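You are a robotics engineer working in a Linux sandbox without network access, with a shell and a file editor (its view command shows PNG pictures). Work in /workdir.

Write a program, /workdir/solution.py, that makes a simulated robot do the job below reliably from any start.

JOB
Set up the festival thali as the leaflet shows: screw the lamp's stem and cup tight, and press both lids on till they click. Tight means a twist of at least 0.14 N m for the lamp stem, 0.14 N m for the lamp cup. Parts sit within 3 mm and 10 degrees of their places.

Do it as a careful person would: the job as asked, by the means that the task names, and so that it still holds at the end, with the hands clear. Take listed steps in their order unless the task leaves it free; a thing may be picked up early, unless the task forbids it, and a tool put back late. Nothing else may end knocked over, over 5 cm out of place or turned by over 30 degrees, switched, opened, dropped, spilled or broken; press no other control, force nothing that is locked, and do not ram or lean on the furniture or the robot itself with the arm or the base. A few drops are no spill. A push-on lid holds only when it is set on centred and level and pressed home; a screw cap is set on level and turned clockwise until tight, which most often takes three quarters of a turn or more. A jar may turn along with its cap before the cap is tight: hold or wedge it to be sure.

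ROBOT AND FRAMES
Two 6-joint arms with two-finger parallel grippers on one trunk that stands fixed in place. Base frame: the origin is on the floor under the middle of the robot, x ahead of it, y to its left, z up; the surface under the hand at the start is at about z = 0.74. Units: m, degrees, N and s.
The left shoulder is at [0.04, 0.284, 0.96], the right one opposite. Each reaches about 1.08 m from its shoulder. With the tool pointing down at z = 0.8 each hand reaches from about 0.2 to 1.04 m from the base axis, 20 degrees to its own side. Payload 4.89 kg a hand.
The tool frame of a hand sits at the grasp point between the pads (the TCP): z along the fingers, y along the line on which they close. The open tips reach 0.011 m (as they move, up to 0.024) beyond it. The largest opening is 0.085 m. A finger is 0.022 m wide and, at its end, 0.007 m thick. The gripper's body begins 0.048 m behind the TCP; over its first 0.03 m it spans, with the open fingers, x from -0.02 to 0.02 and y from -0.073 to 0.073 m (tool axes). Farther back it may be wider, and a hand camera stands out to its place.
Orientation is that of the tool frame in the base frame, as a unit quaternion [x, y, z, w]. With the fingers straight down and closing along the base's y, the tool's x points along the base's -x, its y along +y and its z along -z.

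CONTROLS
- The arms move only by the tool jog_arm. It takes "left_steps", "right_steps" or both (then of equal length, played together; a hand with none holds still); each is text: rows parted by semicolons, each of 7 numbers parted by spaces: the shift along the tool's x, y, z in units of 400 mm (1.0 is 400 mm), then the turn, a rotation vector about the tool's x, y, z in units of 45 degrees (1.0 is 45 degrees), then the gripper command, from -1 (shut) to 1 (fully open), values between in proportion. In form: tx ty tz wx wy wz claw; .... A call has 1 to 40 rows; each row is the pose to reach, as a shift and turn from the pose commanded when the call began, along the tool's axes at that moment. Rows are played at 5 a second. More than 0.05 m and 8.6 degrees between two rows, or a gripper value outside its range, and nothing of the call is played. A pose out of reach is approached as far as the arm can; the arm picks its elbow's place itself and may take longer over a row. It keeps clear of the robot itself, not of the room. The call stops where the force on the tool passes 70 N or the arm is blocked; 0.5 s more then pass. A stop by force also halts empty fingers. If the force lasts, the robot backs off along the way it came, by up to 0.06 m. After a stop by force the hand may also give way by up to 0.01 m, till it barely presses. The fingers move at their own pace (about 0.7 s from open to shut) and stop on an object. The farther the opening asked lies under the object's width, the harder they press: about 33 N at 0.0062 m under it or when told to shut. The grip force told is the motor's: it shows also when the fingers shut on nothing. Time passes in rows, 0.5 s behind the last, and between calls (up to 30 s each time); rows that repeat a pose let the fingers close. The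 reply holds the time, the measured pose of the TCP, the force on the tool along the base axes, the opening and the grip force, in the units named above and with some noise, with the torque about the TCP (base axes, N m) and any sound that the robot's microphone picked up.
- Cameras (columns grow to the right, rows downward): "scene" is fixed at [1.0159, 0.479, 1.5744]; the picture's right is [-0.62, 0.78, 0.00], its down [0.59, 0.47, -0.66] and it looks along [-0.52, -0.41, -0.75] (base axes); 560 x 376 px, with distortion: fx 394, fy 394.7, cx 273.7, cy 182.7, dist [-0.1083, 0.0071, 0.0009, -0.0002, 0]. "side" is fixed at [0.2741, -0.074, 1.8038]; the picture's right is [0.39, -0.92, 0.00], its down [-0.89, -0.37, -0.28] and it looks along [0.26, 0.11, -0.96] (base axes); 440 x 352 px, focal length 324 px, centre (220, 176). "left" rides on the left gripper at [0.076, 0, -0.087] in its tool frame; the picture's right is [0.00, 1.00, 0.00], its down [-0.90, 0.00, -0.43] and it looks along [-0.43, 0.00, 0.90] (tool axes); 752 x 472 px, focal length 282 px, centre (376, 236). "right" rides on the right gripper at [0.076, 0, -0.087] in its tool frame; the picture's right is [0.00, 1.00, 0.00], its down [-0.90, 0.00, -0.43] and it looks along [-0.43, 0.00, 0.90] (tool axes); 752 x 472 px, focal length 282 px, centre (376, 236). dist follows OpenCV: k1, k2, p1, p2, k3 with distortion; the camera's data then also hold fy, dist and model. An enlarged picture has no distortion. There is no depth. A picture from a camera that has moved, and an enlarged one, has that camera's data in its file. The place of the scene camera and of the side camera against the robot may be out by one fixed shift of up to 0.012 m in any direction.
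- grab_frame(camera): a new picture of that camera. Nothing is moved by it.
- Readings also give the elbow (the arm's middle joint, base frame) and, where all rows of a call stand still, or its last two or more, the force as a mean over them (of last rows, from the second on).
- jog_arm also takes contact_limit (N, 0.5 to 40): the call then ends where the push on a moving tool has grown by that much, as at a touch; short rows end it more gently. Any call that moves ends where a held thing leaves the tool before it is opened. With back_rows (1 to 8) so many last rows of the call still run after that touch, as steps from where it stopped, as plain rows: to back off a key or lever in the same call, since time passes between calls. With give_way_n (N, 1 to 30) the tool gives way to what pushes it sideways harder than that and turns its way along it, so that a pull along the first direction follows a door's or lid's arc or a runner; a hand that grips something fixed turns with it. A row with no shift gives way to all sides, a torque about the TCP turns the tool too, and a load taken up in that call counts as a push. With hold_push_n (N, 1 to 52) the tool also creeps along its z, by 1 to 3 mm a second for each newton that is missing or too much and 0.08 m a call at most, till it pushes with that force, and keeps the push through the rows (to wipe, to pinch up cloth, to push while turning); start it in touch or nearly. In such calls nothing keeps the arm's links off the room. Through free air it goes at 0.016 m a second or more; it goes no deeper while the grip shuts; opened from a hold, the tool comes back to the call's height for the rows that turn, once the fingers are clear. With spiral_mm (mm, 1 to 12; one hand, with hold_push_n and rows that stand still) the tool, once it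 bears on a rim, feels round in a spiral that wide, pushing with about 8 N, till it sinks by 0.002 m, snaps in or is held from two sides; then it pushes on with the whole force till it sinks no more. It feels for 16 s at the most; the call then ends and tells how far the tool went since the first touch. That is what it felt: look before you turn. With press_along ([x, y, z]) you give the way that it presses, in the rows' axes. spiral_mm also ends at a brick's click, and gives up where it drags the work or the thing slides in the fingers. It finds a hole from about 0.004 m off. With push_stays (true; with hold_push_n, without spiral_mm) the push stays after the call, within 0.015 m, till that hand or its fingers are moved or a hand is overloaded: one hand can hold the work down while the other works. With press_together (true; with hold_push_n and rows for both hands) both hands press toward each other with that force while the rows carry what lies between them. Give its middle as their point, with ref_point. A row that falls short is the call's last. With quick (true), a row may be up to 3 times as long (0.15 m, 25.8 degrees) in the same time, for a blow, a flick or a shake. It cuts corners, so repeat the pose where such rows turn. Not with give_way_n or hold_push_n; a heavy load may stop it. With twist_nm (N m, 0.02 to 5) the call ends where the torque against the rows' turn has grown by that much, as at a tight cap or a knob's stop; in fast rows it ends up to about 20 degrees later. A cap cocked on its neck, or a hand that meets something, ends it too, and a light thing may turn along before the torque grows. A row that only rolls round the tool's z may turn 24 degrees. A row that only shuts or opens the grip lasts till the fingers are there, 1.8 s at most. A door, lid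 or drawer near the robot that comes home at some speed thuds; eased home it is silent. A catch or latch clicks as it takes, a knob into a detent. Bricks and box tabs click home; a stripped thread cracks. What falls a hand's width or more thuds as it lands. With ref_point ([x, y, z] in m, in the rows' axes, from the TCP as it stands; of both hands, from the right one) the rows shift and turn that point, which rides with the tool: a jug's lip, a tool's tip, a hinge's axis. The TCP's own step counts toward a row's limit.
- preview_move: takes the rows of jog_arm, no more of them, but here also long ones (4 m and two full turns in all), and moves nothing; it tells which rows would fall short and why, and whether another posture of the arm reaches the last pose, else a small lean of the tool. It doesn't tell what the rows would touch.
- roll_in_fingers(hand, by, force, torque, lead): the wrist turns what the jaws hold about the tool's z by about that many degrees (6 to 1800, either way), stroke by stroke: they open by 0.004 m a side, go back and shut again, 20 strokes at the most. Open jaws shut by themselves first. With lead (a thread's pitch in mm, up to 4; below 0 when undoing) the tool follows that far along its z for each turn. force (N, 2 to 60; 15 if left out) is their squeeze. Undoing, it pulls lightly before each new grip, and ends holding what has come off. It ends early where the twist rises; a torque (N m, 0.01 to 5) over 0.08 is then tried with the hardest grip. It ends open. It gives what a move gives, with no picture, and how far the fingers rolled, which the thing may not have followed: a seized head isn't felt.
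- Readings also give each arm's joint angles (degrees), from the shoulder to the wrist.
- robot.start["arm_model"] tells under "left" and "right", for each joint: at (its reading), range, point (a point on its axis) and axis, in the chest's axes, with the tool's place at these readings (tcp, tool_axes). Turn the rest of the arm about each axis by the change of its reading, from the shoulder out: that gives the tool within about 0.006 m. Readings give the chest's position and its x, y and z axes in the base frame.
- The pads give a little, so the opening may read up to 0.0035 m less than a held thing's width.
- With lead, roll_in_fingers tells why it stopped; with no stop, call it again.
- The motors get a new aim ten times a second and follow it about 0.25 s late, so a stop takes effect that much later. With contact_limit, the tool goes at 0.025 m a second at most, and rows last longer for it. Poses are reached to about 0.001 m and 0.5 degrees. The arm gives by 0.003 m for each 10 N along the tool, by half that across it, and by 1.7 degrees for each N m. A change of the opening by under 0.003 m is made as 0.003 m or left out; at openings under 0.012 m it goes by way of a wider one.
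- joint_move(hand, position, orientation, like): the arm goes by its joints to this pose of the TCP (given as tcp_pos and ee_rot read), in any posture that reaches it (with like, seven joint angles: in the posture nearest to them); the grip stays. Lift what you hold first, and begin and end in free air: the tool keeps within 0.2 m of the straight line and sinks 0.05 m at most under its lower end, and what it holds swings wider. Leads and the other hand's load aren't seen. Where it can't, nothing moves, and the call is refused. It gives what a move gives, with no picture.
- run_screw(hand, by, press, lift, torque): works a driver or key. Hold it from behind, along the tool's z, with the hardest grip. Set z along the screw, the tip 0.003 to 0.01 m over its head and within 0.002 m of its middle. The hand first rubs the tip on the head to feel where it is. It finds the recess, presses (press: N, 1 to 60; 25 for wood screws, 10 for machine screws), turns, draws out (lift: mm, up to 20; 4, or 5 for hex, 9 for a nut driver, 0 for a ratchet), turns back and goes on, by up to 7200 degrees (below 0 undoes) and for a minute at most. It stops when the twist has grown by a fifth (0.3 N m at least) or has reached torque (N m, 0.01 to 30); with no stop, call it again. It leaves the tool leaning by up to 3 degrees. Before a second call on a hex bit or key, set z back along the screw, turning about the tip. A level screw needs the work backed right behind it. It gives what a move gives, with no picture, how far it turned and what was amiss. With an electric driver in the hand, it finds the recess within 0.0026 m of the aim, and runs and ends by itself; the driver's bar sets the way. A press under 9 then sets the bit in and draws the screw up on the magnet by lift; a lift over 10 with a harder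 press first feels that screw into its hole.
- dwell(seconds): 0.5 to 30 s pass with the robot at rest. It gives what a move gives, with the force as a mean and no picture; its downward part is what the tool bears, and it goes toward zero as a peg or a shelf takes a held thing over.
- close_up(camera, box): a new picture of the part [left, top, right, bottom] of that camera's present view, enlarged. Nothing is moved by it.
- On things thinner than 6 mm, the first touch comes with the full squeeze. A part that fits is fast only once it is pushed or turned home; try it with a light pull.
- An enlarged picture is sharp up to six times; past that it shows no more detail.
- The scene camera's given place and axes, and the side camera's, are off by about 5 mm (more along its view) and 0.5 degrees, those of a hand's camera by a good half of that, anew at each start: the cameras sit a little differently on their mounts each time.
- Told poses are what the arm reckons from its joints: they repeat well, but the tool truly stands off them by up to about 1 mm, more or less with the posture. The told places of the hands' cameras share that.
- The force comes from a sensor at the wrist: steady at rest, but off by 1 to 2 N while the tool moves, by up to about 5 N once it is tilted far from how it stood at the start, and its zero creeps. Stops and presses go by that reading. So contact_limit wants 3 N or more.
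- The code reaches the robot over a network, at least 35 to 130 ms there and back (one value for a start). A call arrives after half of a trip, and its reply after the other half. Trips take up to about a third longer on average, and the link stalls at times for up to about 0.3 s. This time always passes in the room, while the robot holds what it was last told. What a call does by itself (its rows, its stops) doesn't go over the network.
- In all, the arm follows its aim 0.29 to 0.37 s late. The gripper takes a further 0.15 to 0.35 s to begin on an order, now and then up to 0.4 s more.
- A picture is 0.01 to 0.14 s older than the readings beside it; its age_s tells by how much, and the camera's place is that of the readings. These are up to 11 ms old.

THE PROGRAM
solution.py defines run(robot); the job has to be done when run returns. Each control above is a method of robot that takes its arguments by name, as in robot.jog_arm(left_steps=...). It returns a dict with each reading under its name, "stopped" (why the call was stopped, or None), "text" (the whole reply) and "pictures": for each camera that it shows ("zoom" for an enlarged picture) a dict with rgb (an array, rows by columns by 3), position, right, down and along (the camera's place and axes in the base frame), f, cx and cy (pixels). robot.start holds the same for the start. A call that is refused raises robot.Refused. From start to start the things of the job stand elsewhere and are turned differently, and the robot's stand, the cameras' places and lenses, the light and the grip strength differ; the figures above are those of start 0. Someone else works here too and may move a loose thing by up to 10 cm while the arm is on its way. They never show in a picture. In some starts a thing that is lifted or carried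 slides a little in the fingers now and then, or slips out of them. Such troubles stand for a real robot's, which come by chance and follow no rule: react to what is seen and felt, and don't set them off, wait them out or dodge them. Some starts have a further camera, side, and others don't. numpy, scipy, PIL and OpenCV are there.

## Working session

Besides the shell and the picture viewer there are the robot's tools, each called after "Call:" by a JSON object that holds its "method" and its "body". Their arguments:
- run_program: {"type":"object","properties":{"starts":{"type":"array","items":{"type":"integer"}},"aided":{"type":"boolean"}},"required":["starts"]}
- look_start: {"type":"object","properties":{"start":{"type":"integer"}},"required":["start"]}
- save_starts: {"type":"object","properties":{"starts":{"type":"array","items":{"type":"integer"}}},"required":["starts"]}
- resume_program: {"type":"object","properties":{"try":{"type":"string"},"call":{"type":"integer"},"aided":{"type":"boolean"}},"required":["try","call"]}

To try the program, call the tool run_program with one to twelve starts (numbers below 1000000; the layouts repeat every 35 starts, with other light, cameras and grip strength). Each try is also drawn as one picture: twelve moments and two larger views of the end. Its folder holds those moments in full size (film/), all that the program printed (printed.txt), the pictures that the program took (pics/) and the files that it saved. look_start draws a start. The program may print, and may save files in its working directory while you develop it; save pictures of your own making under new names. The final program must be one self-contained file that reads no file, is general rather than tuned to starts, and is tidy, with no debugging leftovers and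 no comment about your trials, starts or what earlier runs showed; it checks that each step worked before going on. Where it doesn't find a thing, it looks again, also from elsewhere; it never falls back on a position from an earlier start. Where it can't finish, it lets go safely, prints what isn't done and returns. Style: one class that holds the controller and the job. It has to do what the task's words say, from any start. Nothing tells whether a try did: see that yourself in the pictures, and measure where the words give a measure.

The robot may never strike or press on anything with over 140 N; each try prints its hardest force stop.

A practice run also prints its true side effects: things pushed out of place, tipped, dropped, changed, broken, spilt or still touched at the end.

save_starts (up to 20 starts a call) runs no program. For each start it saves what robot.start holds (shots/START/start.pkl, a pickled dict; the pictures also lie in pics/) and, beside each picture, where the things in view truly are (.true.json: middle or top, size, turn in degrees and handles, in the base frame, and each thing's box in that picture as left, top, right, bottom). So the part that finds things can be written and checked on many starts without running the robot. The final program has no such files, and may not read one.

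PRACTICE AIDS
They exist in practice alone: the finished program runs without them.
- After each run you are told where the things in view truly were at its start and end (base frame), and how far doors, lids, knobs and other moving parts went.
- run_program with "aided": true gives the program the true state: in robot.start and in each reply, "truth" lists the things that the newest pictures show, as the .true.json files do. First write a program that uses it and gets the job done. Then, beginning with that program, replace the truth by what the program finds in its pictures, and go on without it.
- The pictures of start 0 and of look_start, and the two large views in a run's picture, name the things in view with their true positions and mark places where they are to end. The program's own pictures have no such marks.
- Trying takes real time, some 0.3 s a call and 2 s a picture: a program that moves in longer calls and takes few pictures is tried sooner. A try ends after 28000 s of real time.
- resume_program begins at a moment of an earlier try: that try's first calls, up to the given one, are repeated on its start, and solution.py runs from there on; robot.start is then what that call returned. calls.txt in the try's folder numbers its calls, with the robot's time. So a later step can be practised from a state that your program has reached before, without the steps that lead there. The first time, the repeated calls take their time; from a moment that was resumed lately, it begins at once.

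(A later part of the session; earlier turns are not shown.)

```bash
cd /workdir; cat src/d_vision.py
```

```text
# -------------------------------------------------------------------------------------- vision
#
# A view holds a picture (rgb, f, centre), the pose of its camera (x right, y down, z along), the
# colour that the board has for this camera, and the pose and opening of the hand that carries it.

def project(view, points):
    local = apply(inverse(view.camera), points)
    return view.centre + view.f * local[..., :2] / np.maximum(local[..., 2:], 1e-3)


def ray_to_level(view, pixel, height):
    """Where the ray through a pixel meets the level plane at this height."""
    ray = view.camera[:3, :3] @ np.append((np.asarray(pixel) - view.centre) / view.f, 1)
    return view.camera[:3, 3] + ray * (height - view.camera[2, 3]) / min(ray[2], -1e-3)


def slid_to_height(view, shape, pose, rise):
    """The pose, moved along the line of sight till it has risen by so much."""
    sight = apply(pose, shape.middle) - view.camera[:3, 3]
    return shifted(pose, sight * rise / sight[2])


def gap(shape, pose, ground):
    """How high the shape floats; ground is a function that gives the height under points."""
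    points = apply(pose, shape.cloud)
    return float(np.min(points[:, 2] - ground(points)))


def oddness(shape, pose, ground):
    """How unlikely it is that the shape rests like this: afloat, toppling or upside down."""
    points = apply(pose, shape.cloud)
    gaps = points[:, 2] - ground(points)
    support = cv2.convexHull(np.float32(points[gaps < gaps.min() + 0.002, :2]))
    overhang = -cv2.pointPolygonTest(support, tuple(apply(pose, shape.middle)[:2]), True)
    propped = np.ptp(points[:, 2] - gaps) > 0.002
    askew = not propped and (1 < tilt_of(pose) < 45 or overhang > 0.006)
    return min(1, (gaps.min() / 0.012) ** 2) + 0.3 * askew + 0.3 * (tilt_of(pose) > 120)


def sample(image, pixels):
    pixels = np.asarray(pixels, np.float32)
    flat = pixels.reshape(len(pixels), -1, 2)
    values = cv2.remap(image, flat, None, cv2.INTER_LINEAR, borderMode=cv2.BORDER_CONSTANT)
    return values.reshape(pixels.shape[:-1] + image.shape[2:])


def with_edges(view, grain):
    """Adds the measures of the picture's edges to a view whose pixels are about grain wide."""
    log = np.log(cv2.GaussianBlur(view.rgb, (0, 0), 0.8) + 15)
    grey = log.mean(axis=2, keepdims=True)
    channels = 0.6 * grey + 1.6 * (log - grey)
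    dx, dy = cv2.Sobel(channels, -1, 1, 0, scale=1 / 8), cv2.Sobel(channels, -1, 0, 1, scale=1 / 8)
    view.tensor = np.dstack([(dx * dx).sum(2), (dx * dy).sum(2), (dy * dy).sum(2)])
    view.faint = 0.012 + 2 * np.sqrt(np.percentile(view.tensor[..., 0] + view.tensor[..., 2], 30))
    view.grain, view.maps, view.paints = grain, None, None
    return view


def focus(view, point, radius, grain):
    """The view as a camera would see it that looks straight at the point."""
    sight = point - view.camera[:3, 3]
    axes = swing(view.camera[:3, 2], sight) @ view.camera[:3, :3]
    half = round(radius / grain)
    near = SimpleNamespace(**vars(view))
    near.camera = pose_of(view.camera[:3, 3], axes)
    near.f, near.centre = np.linalg.norm(sight) / grain, np.array([half, half], float)

    def lens(of):
        return np.array([[of.f, 0, of.centre[0]], [0, of.f, of.centre[1]], [0, 0, 1]])

    def warp(image):
        mapping = lens(near) @ axes.T @ view.camera[:3, :3] @ np.linalg.inv(lens(view))
        return cv2.warpPerspective(image, mapping, (2 * half + 1,) * 2, borderMode=cv2.BORDER_REPLICATE)

    near.rgb = warp(cv2.GaussianBlur(view.rgb, (0, 0), max(0.6, 0.45 * view.f / near.f)))
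    near.inside = warp(view.inside)
    return with_edges(near, grain)


def paint_odds(rgb, board_colour):
    """For each paint: by what logarithm it explains each colour better than just anything would."""
    log = np.log((rgb + 6) / (board_colour + 6))
    hue = log[..., [0, 2]] - log[..., 1:2]
    noise = 0.8 / (rgb.min(axis=-1) + 6)
    densities = []
    for start, end, scatter in HUES.values():
        line = np.subtract(end, start)
        along = np.clip((hue - start) @ line / (line @ line), 0, 1)
        variance = scatter ** 2 + noise ** 2
        miss = np.sum((hue - start - along[..., None] * line) ** 2, axis=-1) / variance
        area = 2 * np.pi * variance + np.sqrt(2 * np.pi * variance) * np.linalg.norm(line)
        densities.append((1 + miss / 6) ** -4 / area)
    anything = 0.5 * np.mean(densities, axis=0) + 0.25 * (densities[-2] + densities[-1]) + 0.02
    odds = np.log(0.15 + 0.85 * np.minimum(np.array(densities) / anything, 7))
    return np.float32(np.where(rgb.max(axis=-1) > 245, np.maximum(odds, 0.5), odds))


def paint_maps(view):
    if view.paints is None:
        view.paints = paint_odds(cv2.GaussianBlur(view.rgb, (0, 0), 0.7), view.board_colour)
    return view.paints


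def edge_strength(view, tensor, across):
    """The contrast across this direction and, from 0 to 1, how clearly that is an edge."""
    x, y = across[..., 0], across[..., 1]
    normal = tensor[..., 0] * x * x + 2 * tensor[..., 1] * x * y + tensor[..., 2] * y * y
    along = tensor[..., 0] + tensor[..., 2] - normal
    contrast = np.maximum(normal - 5 * along, 0)
    return np.sqrt(contrast), contrast / (contrast + view.faint ** 2)


def in_sight(view, points, blockers=()):
    """Which points are in the picture and hidden by neither the fingers nor a blocker."""
    eye, to_tool = view.camera[:3, 3], inverse(view.tool)
    seen = sample(view.inside, project(view, points)) > 0.99
    seen &= ~hidden_by_hand(apply(to_tool, points), apply(to_tool, eye), view.opening)
    for shape, pose in blockers:
        seen &= ~hidden_by_shape(shape, apply(inverse(pose), points), apply(inverse(pose), eye))
    return seen


def model_edges(view, shape, pose, blockers=()):
    """The edges that the shape would show: own points, own tangents and weights."""
    points, tangents, weights = edges_seen(shape, apply(inverse(pose), view.camera[:3, 3]))
    seen = in_sight(view, apply(pose, points), blockers) if len(points) else []
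    return points[seen], tangents[seen], weights[seen]


def pixels_and_normals(view, pose, points, tangents):
    pixels = project(view, apply(pose, points))
    along = unit(project(view, apply(pose, points + tangents * 1e-4)) - pixels)
    return pixels, along[:, ::-1] * (1, -1)


def match_edges(view, pixels, across, spread):
    """For each model edge: the offset in pixels of the likeliest edge near it, and the trust in it."""
    reach = int(2.5 * spread + 2)
    steps = np.arange(-reach, reach + 1)
    tensor = sample(view.tensor, pixels[:, None] + steps[:, None] * across[:, None])
    contrast, strength = edge_strength(view, tensor, across[:, None])
    before, at, after = contrast[:, :-2], contrast[:, 1:-1], contrast[:, 2:]
    peaks = (at >= before) & (at > after)
    offsets = steps[1:-1] + (after - before) / np.where(peaks, 4 * at - 2 * (before + after), np.inf)
    trust = peaks * strength[:, 1:-1] * np.exp(-0.5 * (offsets / spread) ** 2)
    best = np.arange(len(pixels)), (trust * np.sqrt(at)).argmax(axis=1)
    return offsets[best], trust[best]


def edge_equations(view, pose, edges, spread):
    """Edge points in the base frame, how their offsets change as they move, the offsets and weights."""
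    points, tangents, weights = edges
    pixels, across = pixels_and_normals(view, pose, points, tangents)
    offsets, trust = match_edges(view, pixels, across, spread / view.grain)
    world = apply(pose, points)
    local = apply(inverse(view.camera), world)
    inward = -np.sum(across * local[:, :2], axis=1) / local[:, 2]
    slopes = np.column_stack([across, inward]) * view.f / local[:, 2:] @ view.camera[:3, :3].T
    return world, slopes * view.grain, offsets * view.grain, weights * trust


ANY_WAY, ON_THE_LEVEL, UNTILTED, UNTURNED = (0, 1, 2, 3, 4, 5), (0, 1, 5), (0, 1, 2, 5), (0, 1, 2)


def refine(views, shape, pose, spreads, free=ANY_WAY, blockers=(), ground=None):
    """Draws the shape's edges onto those of the pictures.

    The spreads say how far to look in each round. Of the shifts along and the turns about x, y
    and z, only the free ones change. Where the ground is given, the shape rests on it.
    """
    free, scale = list(free), np.array([1, 1, 1, 40, 40, 40])
    for spread in spreads:
        edges = [model_edges(view, shape, pose, blockers) for view in views]
        for _ in range(3):
            middle = apply(pose, shape.middle)
            matrix, vector = np.eye(6) * 0.02, np.zeros(6)
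            for view, seen in zip(views, edges):
                if len(seen[0]):
                    world, slopes, offsets, weights = edge_equations(view, pose, seen, spread)
                    rows = np.hstack([slopes, np.cross(world - middle, slopes)]) * scale
                    matrix += rows.T @ (rows * weights[:, None])
                    vector += rows.T @ (offsets * weights)
            if ground:
                matrix[2, 2] += 1.0
                vector[2] -= gap(shape, pose, ground)
            step = np.zeros(6)
            step[free] = np.linalg.solve(matrix[np.ix_(free, free)], vector[free]) * scale[free]
            pose = shifted(turned(pose, Rotation.from_rotvec(step[3:]).as_matrix(), middle), step[:3])
    return pose


def edge_support(views, shape, pose, blockers=(), spread=0.0005):
    """The share of the shape's edges that the pictures bear out, and how many edge points show."""
    borne, count = 0.0, 0.0
    for view in views:
        edges = model_edges(view, shape, pose, blockers)
        if len(edges[0]):
            borne += edge_equations(view, pose, edges, spread)[3].sum()
            count += edges[2].sum()
    return borne / max(count, 12), count / len(views)


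def paint_support(views, shape, pose, blockers=()):
    """The mean odds of the shape's paints in the pictures, and the area that shows."""
    total, area = 0.0, 0.0
    for view in views:
        points, paints, areas = skin_seen(shape, apply(inverse(pose), view.camera[:3, 3]))
        seen = in_sight(view, apply(pose, points), blockers)
        column, row = np.round(project(view, apply(pose, points[seen]))).astype(int).T
        total += paint_maps(view)[paints[seen], row, column] @ areas[seen]
        area += areas[seen].sum()
    return total / max(area, 1e-4), area / len(views)


def judge(views, shape, pose, blockers=()):
    """A sighting: the pose, the evidence for it, and whether that is enough to believe it."""
    edges, count = edge_support(views, shape, pose, blockers)
    paint, area = paint_support(views, shape, pose, blockers)
    return SimpleNamespace(pose=pose, edges=edges, paint=paint, sure=edges + 0.12 * paint > 0.58,
                           evidence=(edges - 0.45) * np.sqrt(count / 20) + paint * area / 0.003)


def evidence_maps(view):
    """One map for each of twelve edge directions, widened so that a near miss counts."""
    if view.maps is None:
        maps = [edge_strength(view, view.tensor, way)[1] for way in heading(np.arange(12) * 15.0)]
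        widened = [cv2.GaussianBlur(cv2.dilate(np.float32(m), np.ones((3, 3))), (0, 0), 1.0) for m in maps]
        view.maps = np.array(widened) * view.inside
    return view.maps


def sweep(view, shape, guesses, reach):
    """Slides the shape over the picture. A guess is a pose and the rolls about the line of sight to
    try with it. Gives the best pose for each, the best of all first."""
    maps = evidence_maps(view)
    if shape.skin is not None:
        maps = np.concatenate([maps, paint_maps(view) * view.inside])
    reach = round(reach / view.grain / 2) * 2
    maps = np.pad(maps, ((0, 0), (reach, reach), (reach, reach)))
    size, last = maps.shape[1], len(view.rgb) - 1
    shifts = np.array(list(product(range(-reach, reach + 1, 2), repeat=2)))
    eye, axes, results = view.camera[:3, 3], view.camera[:3, :3], []
    for pose, rolls in guesses:
        points, tangents, weights = edges_seen(shape, apply(inverse(pose), eye))
        pixels, across = pixels_and_normals(view, pose, points, tangents)
        directions = np.degrees(np.arctan2(across[:, 1], across[:, 0]))
        weights, paints = weights / max(weights.sum(), 1), np.zeros(0, int)
        if shape.skin is not None:
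            points, paints, areas = (row[::2] for row in skin_seen(shape, apply(inverse(pose), eye)))
            pixels = np.vstack([pixels, project(view, apply(pose, points))])
            weights = np.concatenate([weights, 0.2 * areas / areas.sum()])
        for roll in rolls:
            spots = (pixels - view.centre) @ turn(UP, roll)[:2, :2].T + view.centre
            column, row = np.clip(np.round(spots), 0, last).astype(int).T + reach
            layer = np.concatenate([np.round((directions + roll) / 15).astype(int) % 12, paints + 12])
            cells = ((layer * size + row) * size + column)[:, None] + shifts @ (1, size)
            scores = np.float32(weights) @ maps.take(cells)
            moved = axes[:, :2] @ shifts[scores.argmax()] * view.grain
            results.append((scores.max(), shifted(turned(pose, turn(axes[:, 2], roll), eye), moved)))
    return [pose for _, pose in sorted(results, key=lambda result: -result[0])]


def any_attitude(view, shape, middle):
    """Guesses for a part whose middle is on the line of sight, turned any way."""
    axes = view.camera[:3, :3]
    guesses, half_turn = [], 22 if shape.height > 0.055 else 15
    for lean, spin in product(np.linspace(0, 180, half_turn + 1), range(0, 72, 12) if shape.leaves else [0]):
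        attitude = axes @ turn((1, 0, 0), lean) @ turn(UP, spin)
        count = max(1, round(2 * half_turn * np.sin(np.radians(lean))))
        guesses.append((pose_of(middle - attitude @ shape.middle, attitude), np.arange(count) * 360 / count))
    return guesses


def distinct(poses, count):
    """The first poses whose axes differ clearly from each other."""
    chosen = []
    for pose in poses:
        if len(chosen) < count and all(angle_between(pose[:3, 2], other[:3, 2]) > 17 for other in chosen):
            chosen.append(pose)
    return chosen


def recognise(views, shape, spot, ground, reach=0.012, blockers=()):
    """The likeliest sighting of a part that rests near the spot. The search is in the first view."""

    def rested(pose):
        for _ in range(2):
            pose = slid_to_height(views[0], shape, pose, -gap(shape, pose, ground))
        return pose

    def fitted(pose, free):
        pose = refine(coarse, shape, rested(pose), (0.0018, 0.001, 0.0007), free, blockers, ground)
        sighting = judge(coarse, shape, pose, blockers)
        sighting.evidence += 0.15 * (free == UNTILTED) - oddness(shape, pose, ground)
        sighting.free = free
        return sighting

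    spot = apply(rested(pose_of(spot - shape.middle)), shape.middle)
    coarse = [focus(view, spot, 0.052 + reach, 0.0006) for view in views]
    standing = [(pose_of(spot - shape.middle, turn(UP, spin)), [0]) for spin in range(0, 72, 8)]
    sightings = [fitted(sweep(coarse[0], shape, standing, reach)[0], UNTILTED)]
    sightings += [fitted(pose, ANY_WAY) for pose in
                  distinct(sweep(coarse[0], shape, any_attitude(coarse[0], shape, spot), reach), 7)]
    best = max(sightings, key=lambda sighting: sighting.evidence)
    fine = [focus(view, apply(best.pose, shape.middle), 0.046, 0.0003) for view in views]
    best.pose = refine(fine, shape, best.pose, (0.0006, 0.0004), best.free, blockers, ground)
    return best


def follow(views, shape, guesses, reach, blockers=()):
    """The likeliest sighting of a part that should be near the first guess, or else near another."""
    middle = apply(guesses[0], shape.middle)
    coarse = [focus(view, middle, 0.046 + reach, 0.0005) for view in views]
    swept = sweep(coarse[0], shape, [(pose, [0]) for pose in guesses], reach)
    sightings = []
    for pose, free in [(guesses[0], UNTURNED), (guesses[0], ANY_WAY)] + [(pose, ANY_WAY) for pose in swept[:3]]:
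        sighting = judge(coarse, shape, refine(coarse, shape, pose, (0.0015, 0.001, 0.0007), free, blockers),
                         blockers)
        sighting.evidence += 0.03 * (free == UNTURNED) - 0.01 * angle_between(sighting.pose[:3, 2], guesses[0][:3, 2])
        sighting.free = free
        sightings.append(sighting)
    best = max(sightings, key=lambda sighting: sighting.evidence)
    fine = [focus(view, apply(best.pose, shape.middle), 0.046, 0.0003) for view in views]
    best.pose = refine(fine, shape, best.pose, (0.0005, 0.0003), best.free, blockers)
    return best


def fit_plate(views, guess, turns, reach, free=UNTILTED, blockers=()):
    """The pose of the plate and the support for it. The search is in the first view."""
    marks = plate_marks(rings=True)
    coarse = [focus(view, guess[:3, 3], 0.135 + reach, 0.0009) for view in views]
    guesses = [(shifted(turned(guess, turn(UP, angle), guess[:3, 3]), depth * coarse[0].camera[:3, 2]), [0])
               for angle in turns for depth in (-0.005, 0, 0.005)]
    fits = [refine(coarse, marks, pose, (0.0015, 0.001), free, blockers)
            for pose in [guess] + sweep(coarse[0], marks, guesses, reach)[:min(6, len(turns))]]
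    pose = max(fits, key=lambda fit: edge_support(coarse, marks, fit, blockers, 0.0007)[0])
    fine, marks = [focus(view, pose[:3, 3], 0.15, 0.0004) for view in views], plate_marks(rings=False)
    pose = refine(fine, marks, pose, (0.0007, 0.0004), free, blockers)
    return pose, edge_support(fine, marks, pose, blockers, 0.0004)[0]


def stud_toward_gap(view, plate):
    """Of the plate's six turns that look alike, the one that has the stud where no ring is."""
    near, ring = focus(view, plate[:3, 3], 0.135, 0.0006), ring_marks(180)
    turns = [plate @ pose_of(axes=turn(UP, angle)) for angle in range(0, 360, 60)]
    return min(turns, key=lambda pose: edge_support([near], ring, pose, spread=0.001)[0])


def reddest_disc(view, height):
    """The middle of the disc on this level that looks most like the plate's red floor."""
    step = 0.005
    grid = np.stack(np.meshgrid(np.arange(0.2, 1.1, step), np.arange(-0.55, 0.6, step), [height]), -1)[:, :, 0]
    red, green, blue = np.moveaxis(sample(cv2.GaussianBlur(view.rgb, (0, 0), 0.8), project(view, grid)) + 6, -1, 0)
    out = np.hypot(*np.mgrid[-34:35, -34:35]) * step
    disc = np.float32(out < 0.122) - np.float32((out > 0.13) & (out < 0.17))
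    scores = cv2.filter2D(np.float32((red > 1.5 * green) & (blue > 0.75 * green)), -1, disc)
    return grid.reshape(-1, 3)[scores.argmax()]


def stand_outs(view, covers):
    """Pixels at which something small stands out from board and table: first by its colour, then by
    its brightness. Covers are clouds of points whose outlines are left out."""
    odds, pixels = paint_maps(view), []
    colourful = (odds[:-2].max(axis=0) - odds[-2:].max(axis=0)) / 2
    grey = cv2.GaussianBlur(np.log(view.rgb.mean(axis=2) + 6), (0, 0), 1.5)
    bright = (cv2.morphologyEx(grey, cv2.MORPH_TOPHAT, np.ones((45, 45), np.uint8)) - 0.25) / 0.25
    for measure in (colourful, bright):
        foreign = np.float32(np.clip(measure, 0, 1))
        for cloud in covers:
            cv2.fillConvexPoly(foreign, cv2.convexHull(np.int32(np.clip(project(view, cloud), -9999, 9999))), 0)
        blobs = cv2.GaussianBlur(foreign, (0, 0), 6) - cv2.GaussianBlur(foreign, (0, 0), 16)
        rows, columns = np.nonzero((blobs == cv2.dilate(blobs, np.ones((15, 15), np.uint8))) & (blobs > 0.12))
        for pixel in np.column_stack([columns, rows])[np.argsort(-blobs[rows, columns])]:
            if all(length(pixel - other) > 7 for other in pixels):
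                pixels.append(pixel)
    return pixels


def paint_share(view, shape, spot):
    """How much of the picture round a spot has the shape's paints."""
    near = focus(view, spot, 0.022, 0.001)
    return float(np.mean(paint_maps(near)[np.unique(shape.skin[:, 7]).astype(int)].max(axis=0) > 0.6))


def fit_outline(views, shape, guess, reach, turns):
    """The pose of a large thing that stands on the level, from its outline in wide views."""
    wires = shape.wires
    offsets = np.arange(-reach, reach + 0.001, 0.006)
    shifts = np.array(list(product(offsets, offsets, [0])))
    best = -1, guess
    for angle in turns:
        pose, scores = turned(guess, turn(UP, angle), guess[:3, 3]), 0
        points = apply(pose, wires[:, :3]) + shifts[:, None]
        for view in views:
            across = pixels_and_normals(view, pose, wires[:, :3], wires[:, 3:6])[1]
            layer = np.round(np.degrees(np.arctan2(across[:, 1], across[:, 0])) / 15).astype(int) % 12
            pixels = np.clip(project(view, points), 0, np.array(view.inside.shape[::-1]) - 1)
            column, row = np.moveaxis(np.round(pixels).astype(int), -1, 0)
            scores = scores + evidence_maps(view)[layer, row, column].mean(axis=1)
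        if scores.max() > best[0]:
            best = scores.max(), shifted(pose, shifts[scores.argmax()])
    pose = refine(views, shape, best[1], (0.004, 0.002), ON_THE_LEVEL)
    return pose, edge_support(views, shape, pose, spread=0.003)[0]


def solve_mount(views, plates):
    """The shift and turn of a hand camera that bring its views of the plate to agree, the plate's
    pose, and the angle by which the views still disagree."""
    marks = plate_marks(rings=False).wires[::5, :3]
    shown = [marks[in_sight(view, apply(plate, marks))] for view, plate in zip(views, plates)]
    targets = [project(view, apply(plate, points)) / view.f for view, plate, points in zip(views, plates, shown)]

    def unpack(x):
        return (pose_of(x[:3], Rotation.from_rotvec(x[3:6]).as_matrix()),
                pose_of(x[6:9], turn(UP, np.degrees(x[9]))))

    def errors(x):
        fault, plate = unpack(x)
        local = [apply(inverse(view.camera @ fault) @ plate, points) for view, points in zip(views, shown)]
        misses = [(p[:, :2] / p[:, 2:] + view.centre / view.f - target).ravel()
                  for p, view, target in zip(local, views, targets)]
        return np.concatenate(misses + [x[:3] * 0.2, x[3:6] * 0.1])

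    result = least_squares(errors, [0] * 6 + [*plates[0][:3, 3], np.radians(bearing(plates[0][:3, 0]))])
    return (*unpack(result.x), float(np.sqrt(np.mean(result.fun ** 2))))
```

```bash
cd /workdir; cat src/e_plan.py; sed -n 1,330p src/f_class.py
```

```text
@lru_cache(maxsize=None)
def hand_cloud(millimetres):
    """Points all over the hand at this opening."""
    cloud = []
    for low, high in hand_boxes(millimetres * MM):
        spacing = 0.006 if high[2] > -0.04 else 0.016
        grid = np.array(list(product(*(np.linspace(a, b, int((b - a) / spacing) + 2) for a, b in zip(low, high)))))
        cloud.append(grid[(np.isclose(grid, low) | np.isclose(grid, high)).any(axis=1)])
    return np.vstack(cloud)


def hand_points(*openings):
    return np.vstack([hand_cloud(round(opening / MM)) for opening in openings])


def grip_at(shape, tips, axes):
    """The grip whose fingertips close on this point, in the part's frame. It is firm if the pads bear
    well inside their edges and the rest of the fingers stays clear."""
    x, y, z = ((np.vstack([shape.wires[:, :3], shape.skin[:, :3]]) - tips) @ axes).T
    passed = (abs(x) < 0.011) & (z < 0)
    pads, core = passed & (z > -0.0375), (abs(x) < 0.008) & (z < -0.0025) & (z > -0.03)
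    if not core.any():
        return SimpleNamespace(firm=False)
    width, middle = np.ptp(y[pads]), (y[pads].min() + y[pads].max()) / 2
    reach = tip_reach(width)
    firm = np.ptp(y[passed]) - np.ptp(y[core]) < 0.0007 and z[abs(x) < 0.022].min() > -0.043 - reach
    return SimpleNamespace(tool=pose_of(tips + axes @ (0, middle, -reach), axes), width=width, firm=firm)


def facings(shape):
    """Turns of the hand about the part's axis that differ; the crown is held along a leaf."""
    return [turn(UP, angle) for angle in ((90, 270) if shape.leaves else (0,))]


@lru_cache(maxsize=None)
def mounting_grips(name):
    """The grips along the part's axis, with their costs."""
    shape, grips = shape_of(name), []
    for facing, higher in product(facings(shape), (0, 1.5)):
        grip = grip_at(shape, (JOB[name].tips + higher) * MM * UP, facing @ DOWN)
        grip.rest, grip.cost = None, 0.4 * higher
        grips.append(grip)
    return grips


@lru_cache(maxsize=None)
def shifting_grips(name):
    """All firm grips, with their costs and the attitude in which each can set the part down: upright
    if the hand can lean that far, else on its side."""
    shape, grips = shape_of(name), []
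    tilts = ((0, 0), (10, 1.2), (20, 2.5), (side_tilt(shape), 6))
    for facing, lean in product(facings(shape), range(-160, 161, 10)):
        axes = facing @ turn((0, 1, 0), lean) @ DOWN
        for height, depth, aside in product(np.arange(0.003, shape.height, 0.003), (3, 6, 9), (-4, 0, 4)):
            grip = grip_at(shape, height * UP + axes @ (aside * MM, 0, depth * MM), axes)
            for tilt, penalty in tilts if grip.firm else ():
                grip.rest = turn(axes[:, 1], -np.sign(lean) * tilt)
                hand = apply(grip.tool, hand_points(grip.width, grip.width + 0.012))
                clear = (hand @ grip.rest[2]).min() > (shape.cloud @ grip.rest[2]).min() + 0.003
                if clear and abs(abs(lean) - tilt) <= MOST_LEAN:
                    grip.cost = penalty + ((abs(lean) - tilt) / 50) ** 2 + 0.1 * (9 - depth) + 0.06 * abs(aside)
                    grip.cost += 25 * abs(height - shape.middle[2]) + 0.5 * (grip.width < 0.012)
                    grips.append(grip)
                    break
    return grips


def side_tilt(shape):
    """The tilt at which the part lies on its side: on the longest stretch that bridges its flank."""
    hull = cv2.convexHull(np.float32(shape.outline))[:, 0]
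    stretches = [(length(step), abs(bearing(step))) for step in np.roll(hull, -1, axis=0) - hull if step[1] > 0]
    return max(stretch for stretch in stretches if 60 < stretch[1] < 120)[1]


def spins(shape):
    """The turns about its axis that leave the part as it is."""
    return np.array([pose_of(axes=turn(UP, angle)) for angle in range(0, 360, 72 if shape.leaves else 15)])


def view_pose(mount, point, yaw, elevation, distance, above=5):
    """The tool pose whose camera sees the point from this side, so many degrees above its middle."""
    sight = turn(UP, yaw) @ turn((0, 1, 0), elevation) @ (1, 0, 0)
    pitch = angle_between(mount[:3, 2], UP) + elevation - above - 90
    axes = turn(UP, yaw) @ turn((0, 1, 0), pitch) @ DOWN
    return pose_of(point - distance * sight - axes @ mount[:3, 3], axes)


# ------------------------------------------------------------------------------------ the arms

SIDES = {"left": 1, "right": -1}
FULL_OPENING, MOST_LEAN, MOST_TWIST, LINK_RADIUS = 0.085, 62, 168, 0.062
BALL = unit(np.array([way for way in product((-1, 0, 1), repeat=3) if any(way)], float))


def tool_of(readings, hand):
    return pose_of(readings[f"{hand}_tcp_pos"], Rotation.from_quat(readings[f"{hand}_ee_rot"]).as_matrix())


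def camera_of(picture):
    axes = np.column_stack([picture["right"], picture["down"], picture["along"]])
    return pose_of(picture["position"], Rotation.from_matrix(axes).as_matrix())


def arm_of(start, hand):
    """The measures of an arm and the state that goes with it."""
    model, wide = start["arm_model"][hand], start["pictures"][hand]
    chest = pose_of(start["chest position"], np.transpose(start["chest axes"]))
    base, _, _, elbow, wrist, bend, _, tcp = apply(chest, [*model["point"], model["tcp"]])
    _, across, _, _, _, bend_axis, roll_axis = model["axis"] @ chest[:3, :3].T
    return SimpleNamespace(
        base=base, upper=length(np.cross(elbow - base, across)), fore=length(wrist - elbow),
        aside=(bend - base) @ across, link=abs((tcp - bend) @ bend_axis), hand=abs((tcp - bend) @ roll_axis),
        mount=inverse(tool_of(start, hand)) @ camera_of(wide), fault=np.eye(4), board_colour=None,
        f=wide["f"], size=np.array(wide["rgb"].shape[1::-1]), opening=FULL_OPENING)


def posture(arm, tool):
    """How the arm stands for a tool pose: whether it reaches it with ease, the twist of its last joint,
    and points all over its forearm and wrist."""
    roll = tool[:3, 3] - arm.hand * tool[:3, 2]
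    out = max(length((roll - arm.base)[:2]), 0.2)
    across = heading(bearing(roll - arm.base) - np.degrees(np.arcsin(arm.aside / out)) + 90)
    link = np.cross(tool[:3, 2], across)
    twist = np.degrees(np.arctan2(link @ tool[:3, 1], -link @ tool[:3, 0]))
    bend = roll - arm.link * unit(link)
    wrist = bend - arm.aside * across
    span = length(wrist - arm.base)
    cosine = np.clip((arm.upper ** 2 + span ** 2 - arm.fore ** 2) / (2 * arm.upper * span), -1, 1)
    way = unit(wrist - arm.base)
    elbow = arm.base + arm.upper * (cosine * way + np.sqrt(1 - cosine ** 2) * np.cross(way, across))
    middles = np.vstack([np.linspace(elbow, wrist, 8)[2:], np.linspace(wrist, bend, 3)[1:], roll])
    easy = out > 0.2 and 0.17 < span < arm.upper + arm.fore - 0.012 and length(link) > 0.4
    return SimpleNamespace(easy=easy and abs(twist) < MOST_TWIST + 3, twist=twist,
                           links=(middles[:, None] + LINK_RADIUS * BALL).reshape(-1, 3))


def reaches(arm, spot):
    """Whether the arm can work at a spot from straight above."""
    return posture(arm, pose_of(spot + 0.14 * UP, turn(UP, bearing(spot - arm.base)) @ DOWN)).easy


def way_between(arm, start, goal, pace, via=None):
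    """Poses up to the goal, at most a pace apart. The wrist takes the way round that its range allows."""
    lean = Rotation.from_matrix(swing(start[:3, 2], goal[:3, 2]))
    roll = bearing((lean.as_matrix() @ start[:3, :3]).T @ goal[:3, 0])
    twist = posture(arm, goal).twist - posture(arm, start).twist
    roll = twist + nearest_zero(roll - twist, 360)
    corners = np.array([start[:3, 3], *([] if via is None else [via]), goal[:3, 3]])
    along = np.cumsum([0, *np.linalg.norm(np.diff(corners, axis=0), axis=1) + 1e-9])
    count = int(max(along[-1] / pace, (np.degrees(lean.magnitude()) + abs(roll)) / 7.5)) + 1
    shares = np.arange(1, count + 1)[:, None] / count
    places = np.hstack([np.interp(shares * along[-1], along, column) for column in corners.T])
    axes = (Rotation.from_rotvec(shares * lean.as_rotvec()).as_matrix() @ start[:3, :3]
            @ Rotation.from_rotvec(shares * roll * UP, degrees=True).as_matrix())
    return [pose_of(*pair) for pair in zip(places, axes)]


def overlap(arm, relief, tool, points):
    """By how much the tool would have to rise for its points and the arm to clear the relief."""
    stand = posture(arm, tool)
    points = np.vstack([apply(tool, points), stand.links])
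    return float(np.max(relief(points) - points[:, 2])) if stand.easy else np.inf


def at_least(pose, height):
    return shifted(pose, max(0, height - pose[2, 3]) * UP)


def rough_relief(ground, clouds, middle, margin):
    """A function that gives the height of ground and things under points, with a margin round the
    things. Beyond the work area round the middle it rises like a wall."""
    cell, corner, size = 0.002, middle[:2] - (0.9, 0.76), np.array([700, 760])

    def cells(points):
        return tuple(np.clip((points[:, :2] - corner) / cell, 0, size - 1).astype(int).T)

    def widened(heights, by):
        return cv2.dilate(heights, cv2.getStructuringElement(cv2.MORPH_ELLIPSE, (2 * round(by / cell) + 1,) * 2))

    grid = corner + (np.indices(size).reshape(2, -1).T + 0.5) * cell
    things = np.pad(np.zeros(size - 2, np.float32), 1, constant_values=9)
    for cloud in clouds:
        np.maximum.at(things, cells(cloud), cloud[:, 2])
    level = np.float32(ground(grid)).reshape(size)
    heights = np.maximum(widened(level, margin / 2) + margin / 2, widened(things, margin) + margin)
    return lambda points: heights[cells(points)]


# ------------------------------------------------------------------------------ the controller

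TABLE_HEIGHT, CEILING = 0.74, 1.3
OVERVIEWS = [(0.58, 0.05, 1.14), (0.48, 0.15, 1.16), (0.66, -0.05, 1.16)]
# Views of the plate that calibrate a hand's camera: yaw from the arm's direction, elevation, distance.
CALIBRATION = [(-70, 56, 0.3), (0, 74, 0.3), (70, 56, 0.3), (75, 68, 0.18), (-75, 68, 0.18)]
# Shifts of a hand's lookout, ahead and outward, for when a part is not found.
LOOKOUTS = [(0, 0), (0.13, 0.1), (-0.1, -0.08), (0.1, -0.12), (-0.08, 0.14)]
FAST, CARRY, SLOW, CREEP = 0.04, 0.025, 0.004, 0.001
PLATE_SUPPORT, CERTAIN, ATTEMPTS = 0.3, 9, 8


class Thali:
    """The controller and the job. One hand works at a time while the other waits at its lookout."""

    def __init__(self, robot):
        self.robot, self.readings = robot, robot.start
        self.troubles = (RuntimeError, robot.Refused)
        self.arms = {hand: arm_of(robot.start, hand) for hand in SIDES}
        self.hand = "left"
        self.plate = self.board = self.easel = None
        self.plate_lost = False
        self.loose = {}  # Poses of the parts that stand about.
        self.seated = {}  # Poses, in the plate's frame, of the parts that were seen to be home.
        self.evidence = {}  # How well each loose part was recognised.
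        self.fixed = set()  # Parts that were felt to be tight or heard to click.
        self.load = None  # What the working hand holds.
        self.sounds = ""
        self.attempt = 0  # How often the present step has failed.
        self.random = np.random.default_rng(0)

    # ---------------------------------------------------------------------------------- the job

    def run(self):
        try:
            self.prepare()
            for _ in range(3):
                for name in JOB:
                    if name not in self.seated:
                        self.persist(self.install, name)
                self.persist(self.audit)
                if len(self.seated) == len(JOB):
                    break
        except self.troubles as trouble:
            print(f"Giving up: {trouble}")
        self.withdraw()
        undone = [name for name in JOB if name not in self.seated]
        print(f"Not done: {', '.join(undone)}." if undone else "The thali is set up.")

    def persist(self, step, *arguments):
        """Does a step, and after a trouble lets go safely and tries anew."""
        for self.attempt in range(ATTEMPTS):
            try:
                if self.plate_lost:
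                    self.find_plate()
                return step(*arguments)
            except self.troubles as trouble:
                print(f"{' '.join((step.__name__, *arguments))}: {trouble}")
                self.let_go_safely()
        raise RuntimeError(f"{ATTEMPTS} attempts failed")

    def prepare(self):
        """Calibrates both cameras and finds the plate, the board, the leaflet's easel and the parts."""
        for self.hand in SIDES:
            self.glide(at_least(self.tool(), 1.15))
        self.glide(pose_of((0.5, -0.37, 1.15), DOWN))
        views = []
        for self.hand in SIDES:
            self.persist(self.calibrate)
            self.travel(self.lookout())
            views.append(self.look())
        self.find_furniture(views)
        for hand in SIDES:
            self.persist(self.survey, hand)

    def install(self, name):
        """Brings a part home, wherever and however it lies."""
        self.locate(name)
        self.take_upright(name)
        if length((self.tool() - self.plate)[:2, 3]) < PLATE_RADIUS:
            self.sight_plate([self.look()])
        if not self.load_may_be_fast():
            self.fixed.discard(name)
            self.seat()
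        if JOB[name].fixing == "screw":
            self.screw()
        elif JOB[name].fixing == "press":
            self.press()
        self.let_go()
        self.confirm(name)

    def take_upright(self, name):
        """Takes a part along its axis with a hand that reaches its place. A part that lies, or that
        this hand cannot get at, is first stood elsewhere."""
        for _ in range(5):
            mounter = self.mounter(name)
            if reaches(self.arms[mounter], self.loose[name][:3, 3]):
                self.use(mounter)
            self.inspect(name)
            upright = self.pick(name, mounting_grips(name))
            if upright and self.hand == mounter:
                return
            if not upright and not self.pick(name, shifting_grips(name)):
                raise RuntimeError("no grip is clear")
            self.set_aside()
        raise RuntimeError("it does not stay upright")

    def confirm(self, name):
        """Looks whether a part is home. If it is not, it counts as loose again."""
        shape, home = shape_of(name), self.home(name)
        self.seated.pop(name, None)
        self.loose[name] = home
        views = self.two_views(apply(home, shape.middle), 0.095)
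        self.sight_plate(views)
        home, blockers = self.home(name), self.blockers(home[:3, 3], name)
        seen = follow(views, shape, [home], 0.006, blockers)
        other = recognise(views, shape, apply(home, shape.middle), lambda points: points[:, 2] * 0 + home[2, 3],
                          0.02, blockers)
        if not seen.sure or other.evidence > seen.evidence + 0.3:
            seen = other
        del self.loose[name]
        if not seen.sure:
            raise RuntimeError("it is not seen at its place")
        if not self.is_home(name, seen.pose) or JOB[name].fixing in ("screw", "press") and name not in self.fixed:
            self.loose[name] = seen.pose
            raise RuntimeError("it is not home")
        self.seated[name] = inverse(self.plate) @ seen.pose

    def audit(self):
        """Looks over the whole plate, and closely at any part that does not show where it was left."""
        views = self.two_views(self.plate[:3, 3] + 0.03 * UP, 0.125, 0.27)
        self.sight_plate(views)
        for name in reversed(JOB):
            if name in self.seated:
                shape, pose = shape_of(name), self.plate @ self.seated[name]
                seen = follow(views, shape, [pose], 0.002, self.blockers(pose[:3, 3], name))
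                if not (seen.sure and self.is_home(name, seen.pose)):
                    self.confirm(name)

    def let_go_safely(self):
        """Sets down what the hand holds, frees the fingers and rises."""
        for way in (self.set_aside, self.put_down_here):
            try:
                if self.load and not self.load_may_be_fast():
                    way()
            except self.troubles as trouble:
                print(f"setting down: {trouble}")
        try:
            self.let_go()
        except self.troubles as trouble:
            print(f"letting go: {trouble}")

    def withdraw(self):
        try:
            self.travel(self.lookout())
        except self.troubles as trouble:
            print(f"withdrawing: {trouble}")

    # -------------------------------------------------------------------------- what is known

    def home(self, name, yaw=LEAF_BEARING):
        job = JOB[name]
        return self.plate @ pose_of(SEAT_CIRCLE * heading(job.place) + job.foot * MM * UP, turn(UP, yaw))

    def is_home(self, name, pose):
        miss = inverse(self.home(name)) @ pose
        askew = abs(nearest_zero(bearing(miss[:3, 0]), 72)) if shape_of(name).leaves else 0
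        return length(miss[:2, 3]) < 0.0024 and abs(miss[2, 3]) < 0.0024 and max(tilt_of(miss), askew) < 7

    def load_may_be_fast(self):
        """Whether the held part stands on its thread or its pot, so that it must not be lifted."""
        job, miss = JOB[self.load.name], inverse(self.home(self.load.name)) @ self.tool() @ self.load.pose
        return (job.fixing in ("screw", "press") and length(miss[:2, 3]) < 0.005 and tilt_of(miss) < 8
                and miss[2, 3] < job.short * MM + 0.002)

    def things(self, *without):
        """The names and poses of the known parts."""
        poses = {**self.loose, **{name: self.plate @ pose for name, pose in self.seated.items()}}
        return {name: pose for name, pose in poses.items() if name not in without}

    def blockers(self, point, *without, within=0.12):
        return [(shape_of(name), pose) for name, pose in self.things(*without).items()
                if length((pose[:3, 3] - point)[:2]) < within]

    def ground(self, points):
        """The height of table, board or plate under points."""
        on_board = (abs((points[:, :2] - self.board[:2, 3]) @ self.board[:2, :2]) < BOARD_SIZE[:2] / 2).all(axis=1)
        out = np.linalg.norm(points[:, :2] - self.plate[:2, 3], axis=1)
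        dish = np.interp(out, (0.124, 0.136), (PLATE_FLOOR, PLATE_RIM))
        top = self.plate[2, 3] - PLATE_FLOOR
        return top + np.where(out < PLATE_RADIUS, dish, np.where(on_board, 0, -BOARD_SIZE[2]))

    def relief(self, margin, *without):
        clouds = [apply(pose, shape_of(name).cloud) for name, pose in self.things(*without).items()]
        if self.easel is not None:
            clouds.append(apply(self.easel, easel_cloud()))
        return rough_relief(self.ground, clouds, self.board[:3, 3], margin)

    def lookout(self, ahead=0, outward=0):
        middle = self.board[:3, 3]
        return pose_of((middle[0] - 0.05 + ahead, middle[1] + SIDES[self.hand] * (0.38 + outward), 1.17), DOWN)

    def hand_for(self, point):
        return "left" if point[1] > self.board[1, 3] else "right"

    def mounter(self, name):
        """The hand that is to mount a part: the working one, unless only the other reaches its place."""
        place = self.home(name)[:3, 3]
        return min(SIDES, key=lambda hand: (not reaches(self.arms[hand], place), hand != self.hand))

    def use(self, hand):
        if hand != self.hand:
            self.travel(self.lookout())
            self.hand = hand

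    def chance(self, count=None):
        """Costs by chance, which make each new attempt differ more from the first."""
        return 0.25 * self.attempt * self.random.random(count)

    # ----------------------------------------------------------------------------------- looking

    def look(self, point=None, radius=None):
        """A view from the working hand: the whole picture, or a close-up of a ball round a point."""
        arm = self.arm
        if point is None:
            picture = self.robot.grab_frame(camera=self.hand)["pictures"][self.hand]
        else:
            whole = SimpleNamespace(camera=self.tool() @ arm.mount @ arm.fault, f=arm.f, centre=arm.size / 2)
            pixels = np.clip(project(whole, point + radius * BALL), 0, arm.size)
            box = [int(value) for value in (*pixels.min(axis=0), *pixels.max(axis=0))]
            picture = self.robot.close_up(camera=self.hand, box=box)["pictures"]["zoom"]
        rgb = np.float32(picture["rgb"])
        return SimpleNamespace(rgb=rgb, f=picture["f"], centre=np.array([picture["cx"], picture["cy"]]) - 0.5,
                               inside=np.pad(np.ones_like(rgb[6:, 6:, 0]), 3), paints=None,
                               camera=camera_of(picture) @ arm.fault, board_colour=arm.board_colour,
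                               tool=self.tool(), opening=self.read("gripper_width"))

    def two_views(self, point, radius, distance=0.2):
        """Close-ups of a point from two sides."""
        relief, hand, options = self.relief(0.015), hand_points(FULL_OPENING), []
        for yaw, elevation, far in product(range(-150, 151, 25), (65, 52, 40), (0, 0.05, 0.1)):
            tool = view_pose(self.arm.mount, point, yaw, elevation, distance + far)
            if overlap(self.arm, relief, tool, hand) < 0:
                cost = (posture(self.arm, tool).twist / 120) ** 2 + (65 - elevation) / 30 + 10 * far
                options.append((cost + self.chance(), tool, unit(point - (tool @ self.arm.mount)[:3, 3])))
        pairs = [(a[0] + b[0] + max(0, 34 - angle_between(a[2], b[2])) / 5, a[1], b[1])
                 for a, b in combinations(sorted(options, key=lambda option: option[0])[:30], 2)]
        if not pairs:
            raise RuntimeError("there is no clear place to look from")
        views, start = [], self.tool()
        for tool in sorted(min(pairs, key=lambda pair: pair[0])[1:], key=lambda pose: length(pose - start)):
            self.arm.opening = FULL_OPENING
            self.travel(tool)
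            views.append(self.look(point, radius))
        return views[::-1]

    def find_plate(self):
        """Searches the table for the plate, from high above."""
        for place in OVERVIEWS:
            if self.plate is None:
                self.glide(pose_of(place, DOWN))
            else:
                self.travel(pose_of(place, DOWN))
            middle = reddest_disc(self.look(), TABLE_HEIGHT + BOARD_SIZE[2] + PLATE_FLOOR)
            view = self.look(middle, 0.16)
            yaw = 0 if self.plate is None else bearing(self.plate[:3, 0])
            plate, support = fit_plate([view], pose_of(middle, turn(UP, yaw)), np.arange(-30, 30, 1.5), 0.02, ANY_WAY)
            if support > PLATE_SUPPORT:
                plate = stud_toward_gap(view, plate) if self.plate is None else plate
                self.plate = pose_of(plate[:3, 3], turn(UP, bearing(plate[:3, 0])))
                self.plate_lost = False
                return
        raise RuntimeError("the plate is not found")

    def sight_plate(self, views):
        """Brings the plate's pose up to date."""
        blockers = self.blockers(self.plate[:3, 3], within=0.2)
        if self.load:
            blockers.append((shape_of(self.load.name), self.tool() @ self.load.pose))
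        plate, support = fit_plate(views, self.plate, np.arange(-9, 9.1, 1.5), 0.018, blockers=blockers)
        self.plate_lost = support < PLATE_SUPPORT
        if self.plate_lost:
            raise RuntimeError("the plate is not where it was")
        self.plate = plate

    def calibrate(self):
        """Finds how the working hand's camera truly sits, from views of the plate."""
        self.arm.fault = np.eye(4)
        if self.plate is None or self.attempt:
            self.find_plate()
            self.board = pose_of(self.plate[:3, 3] - PLATE_FLOOR * UP)
        views, plates = [], []
        for yaw, elevation, distance in CALIBRATION:
            yaw += bearing(self.plate[:3, 3] - self.arm.base)
            self.travel(view_pose(self.arm.mount, self.plate[:3, 3], yaw, elevation, distance, above=12))
            view = self.look(self.plate[:3, 3], 0.14)
            plate, support = fit_plate([view], self.plate, (-1.5, 0, 1.5), 0.016, ANY_WAY)
            if support > PLATE_SUPPORT:
                views.append(view)
                plates.append(plate)
        if len(views) < 4:
            raise RuntimeError("the plate is not seen clearly")
        self.arm.fault, self.plate, disagreement = solve_mount(views, plates)
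        if disagreement > 0.003:
            raise RuntimeError("the views of the plate disagree")

    def find_furniture(self, views):
        """Finds board and easel, and the board's colour for each camera, in the views from the lookouts."""
```

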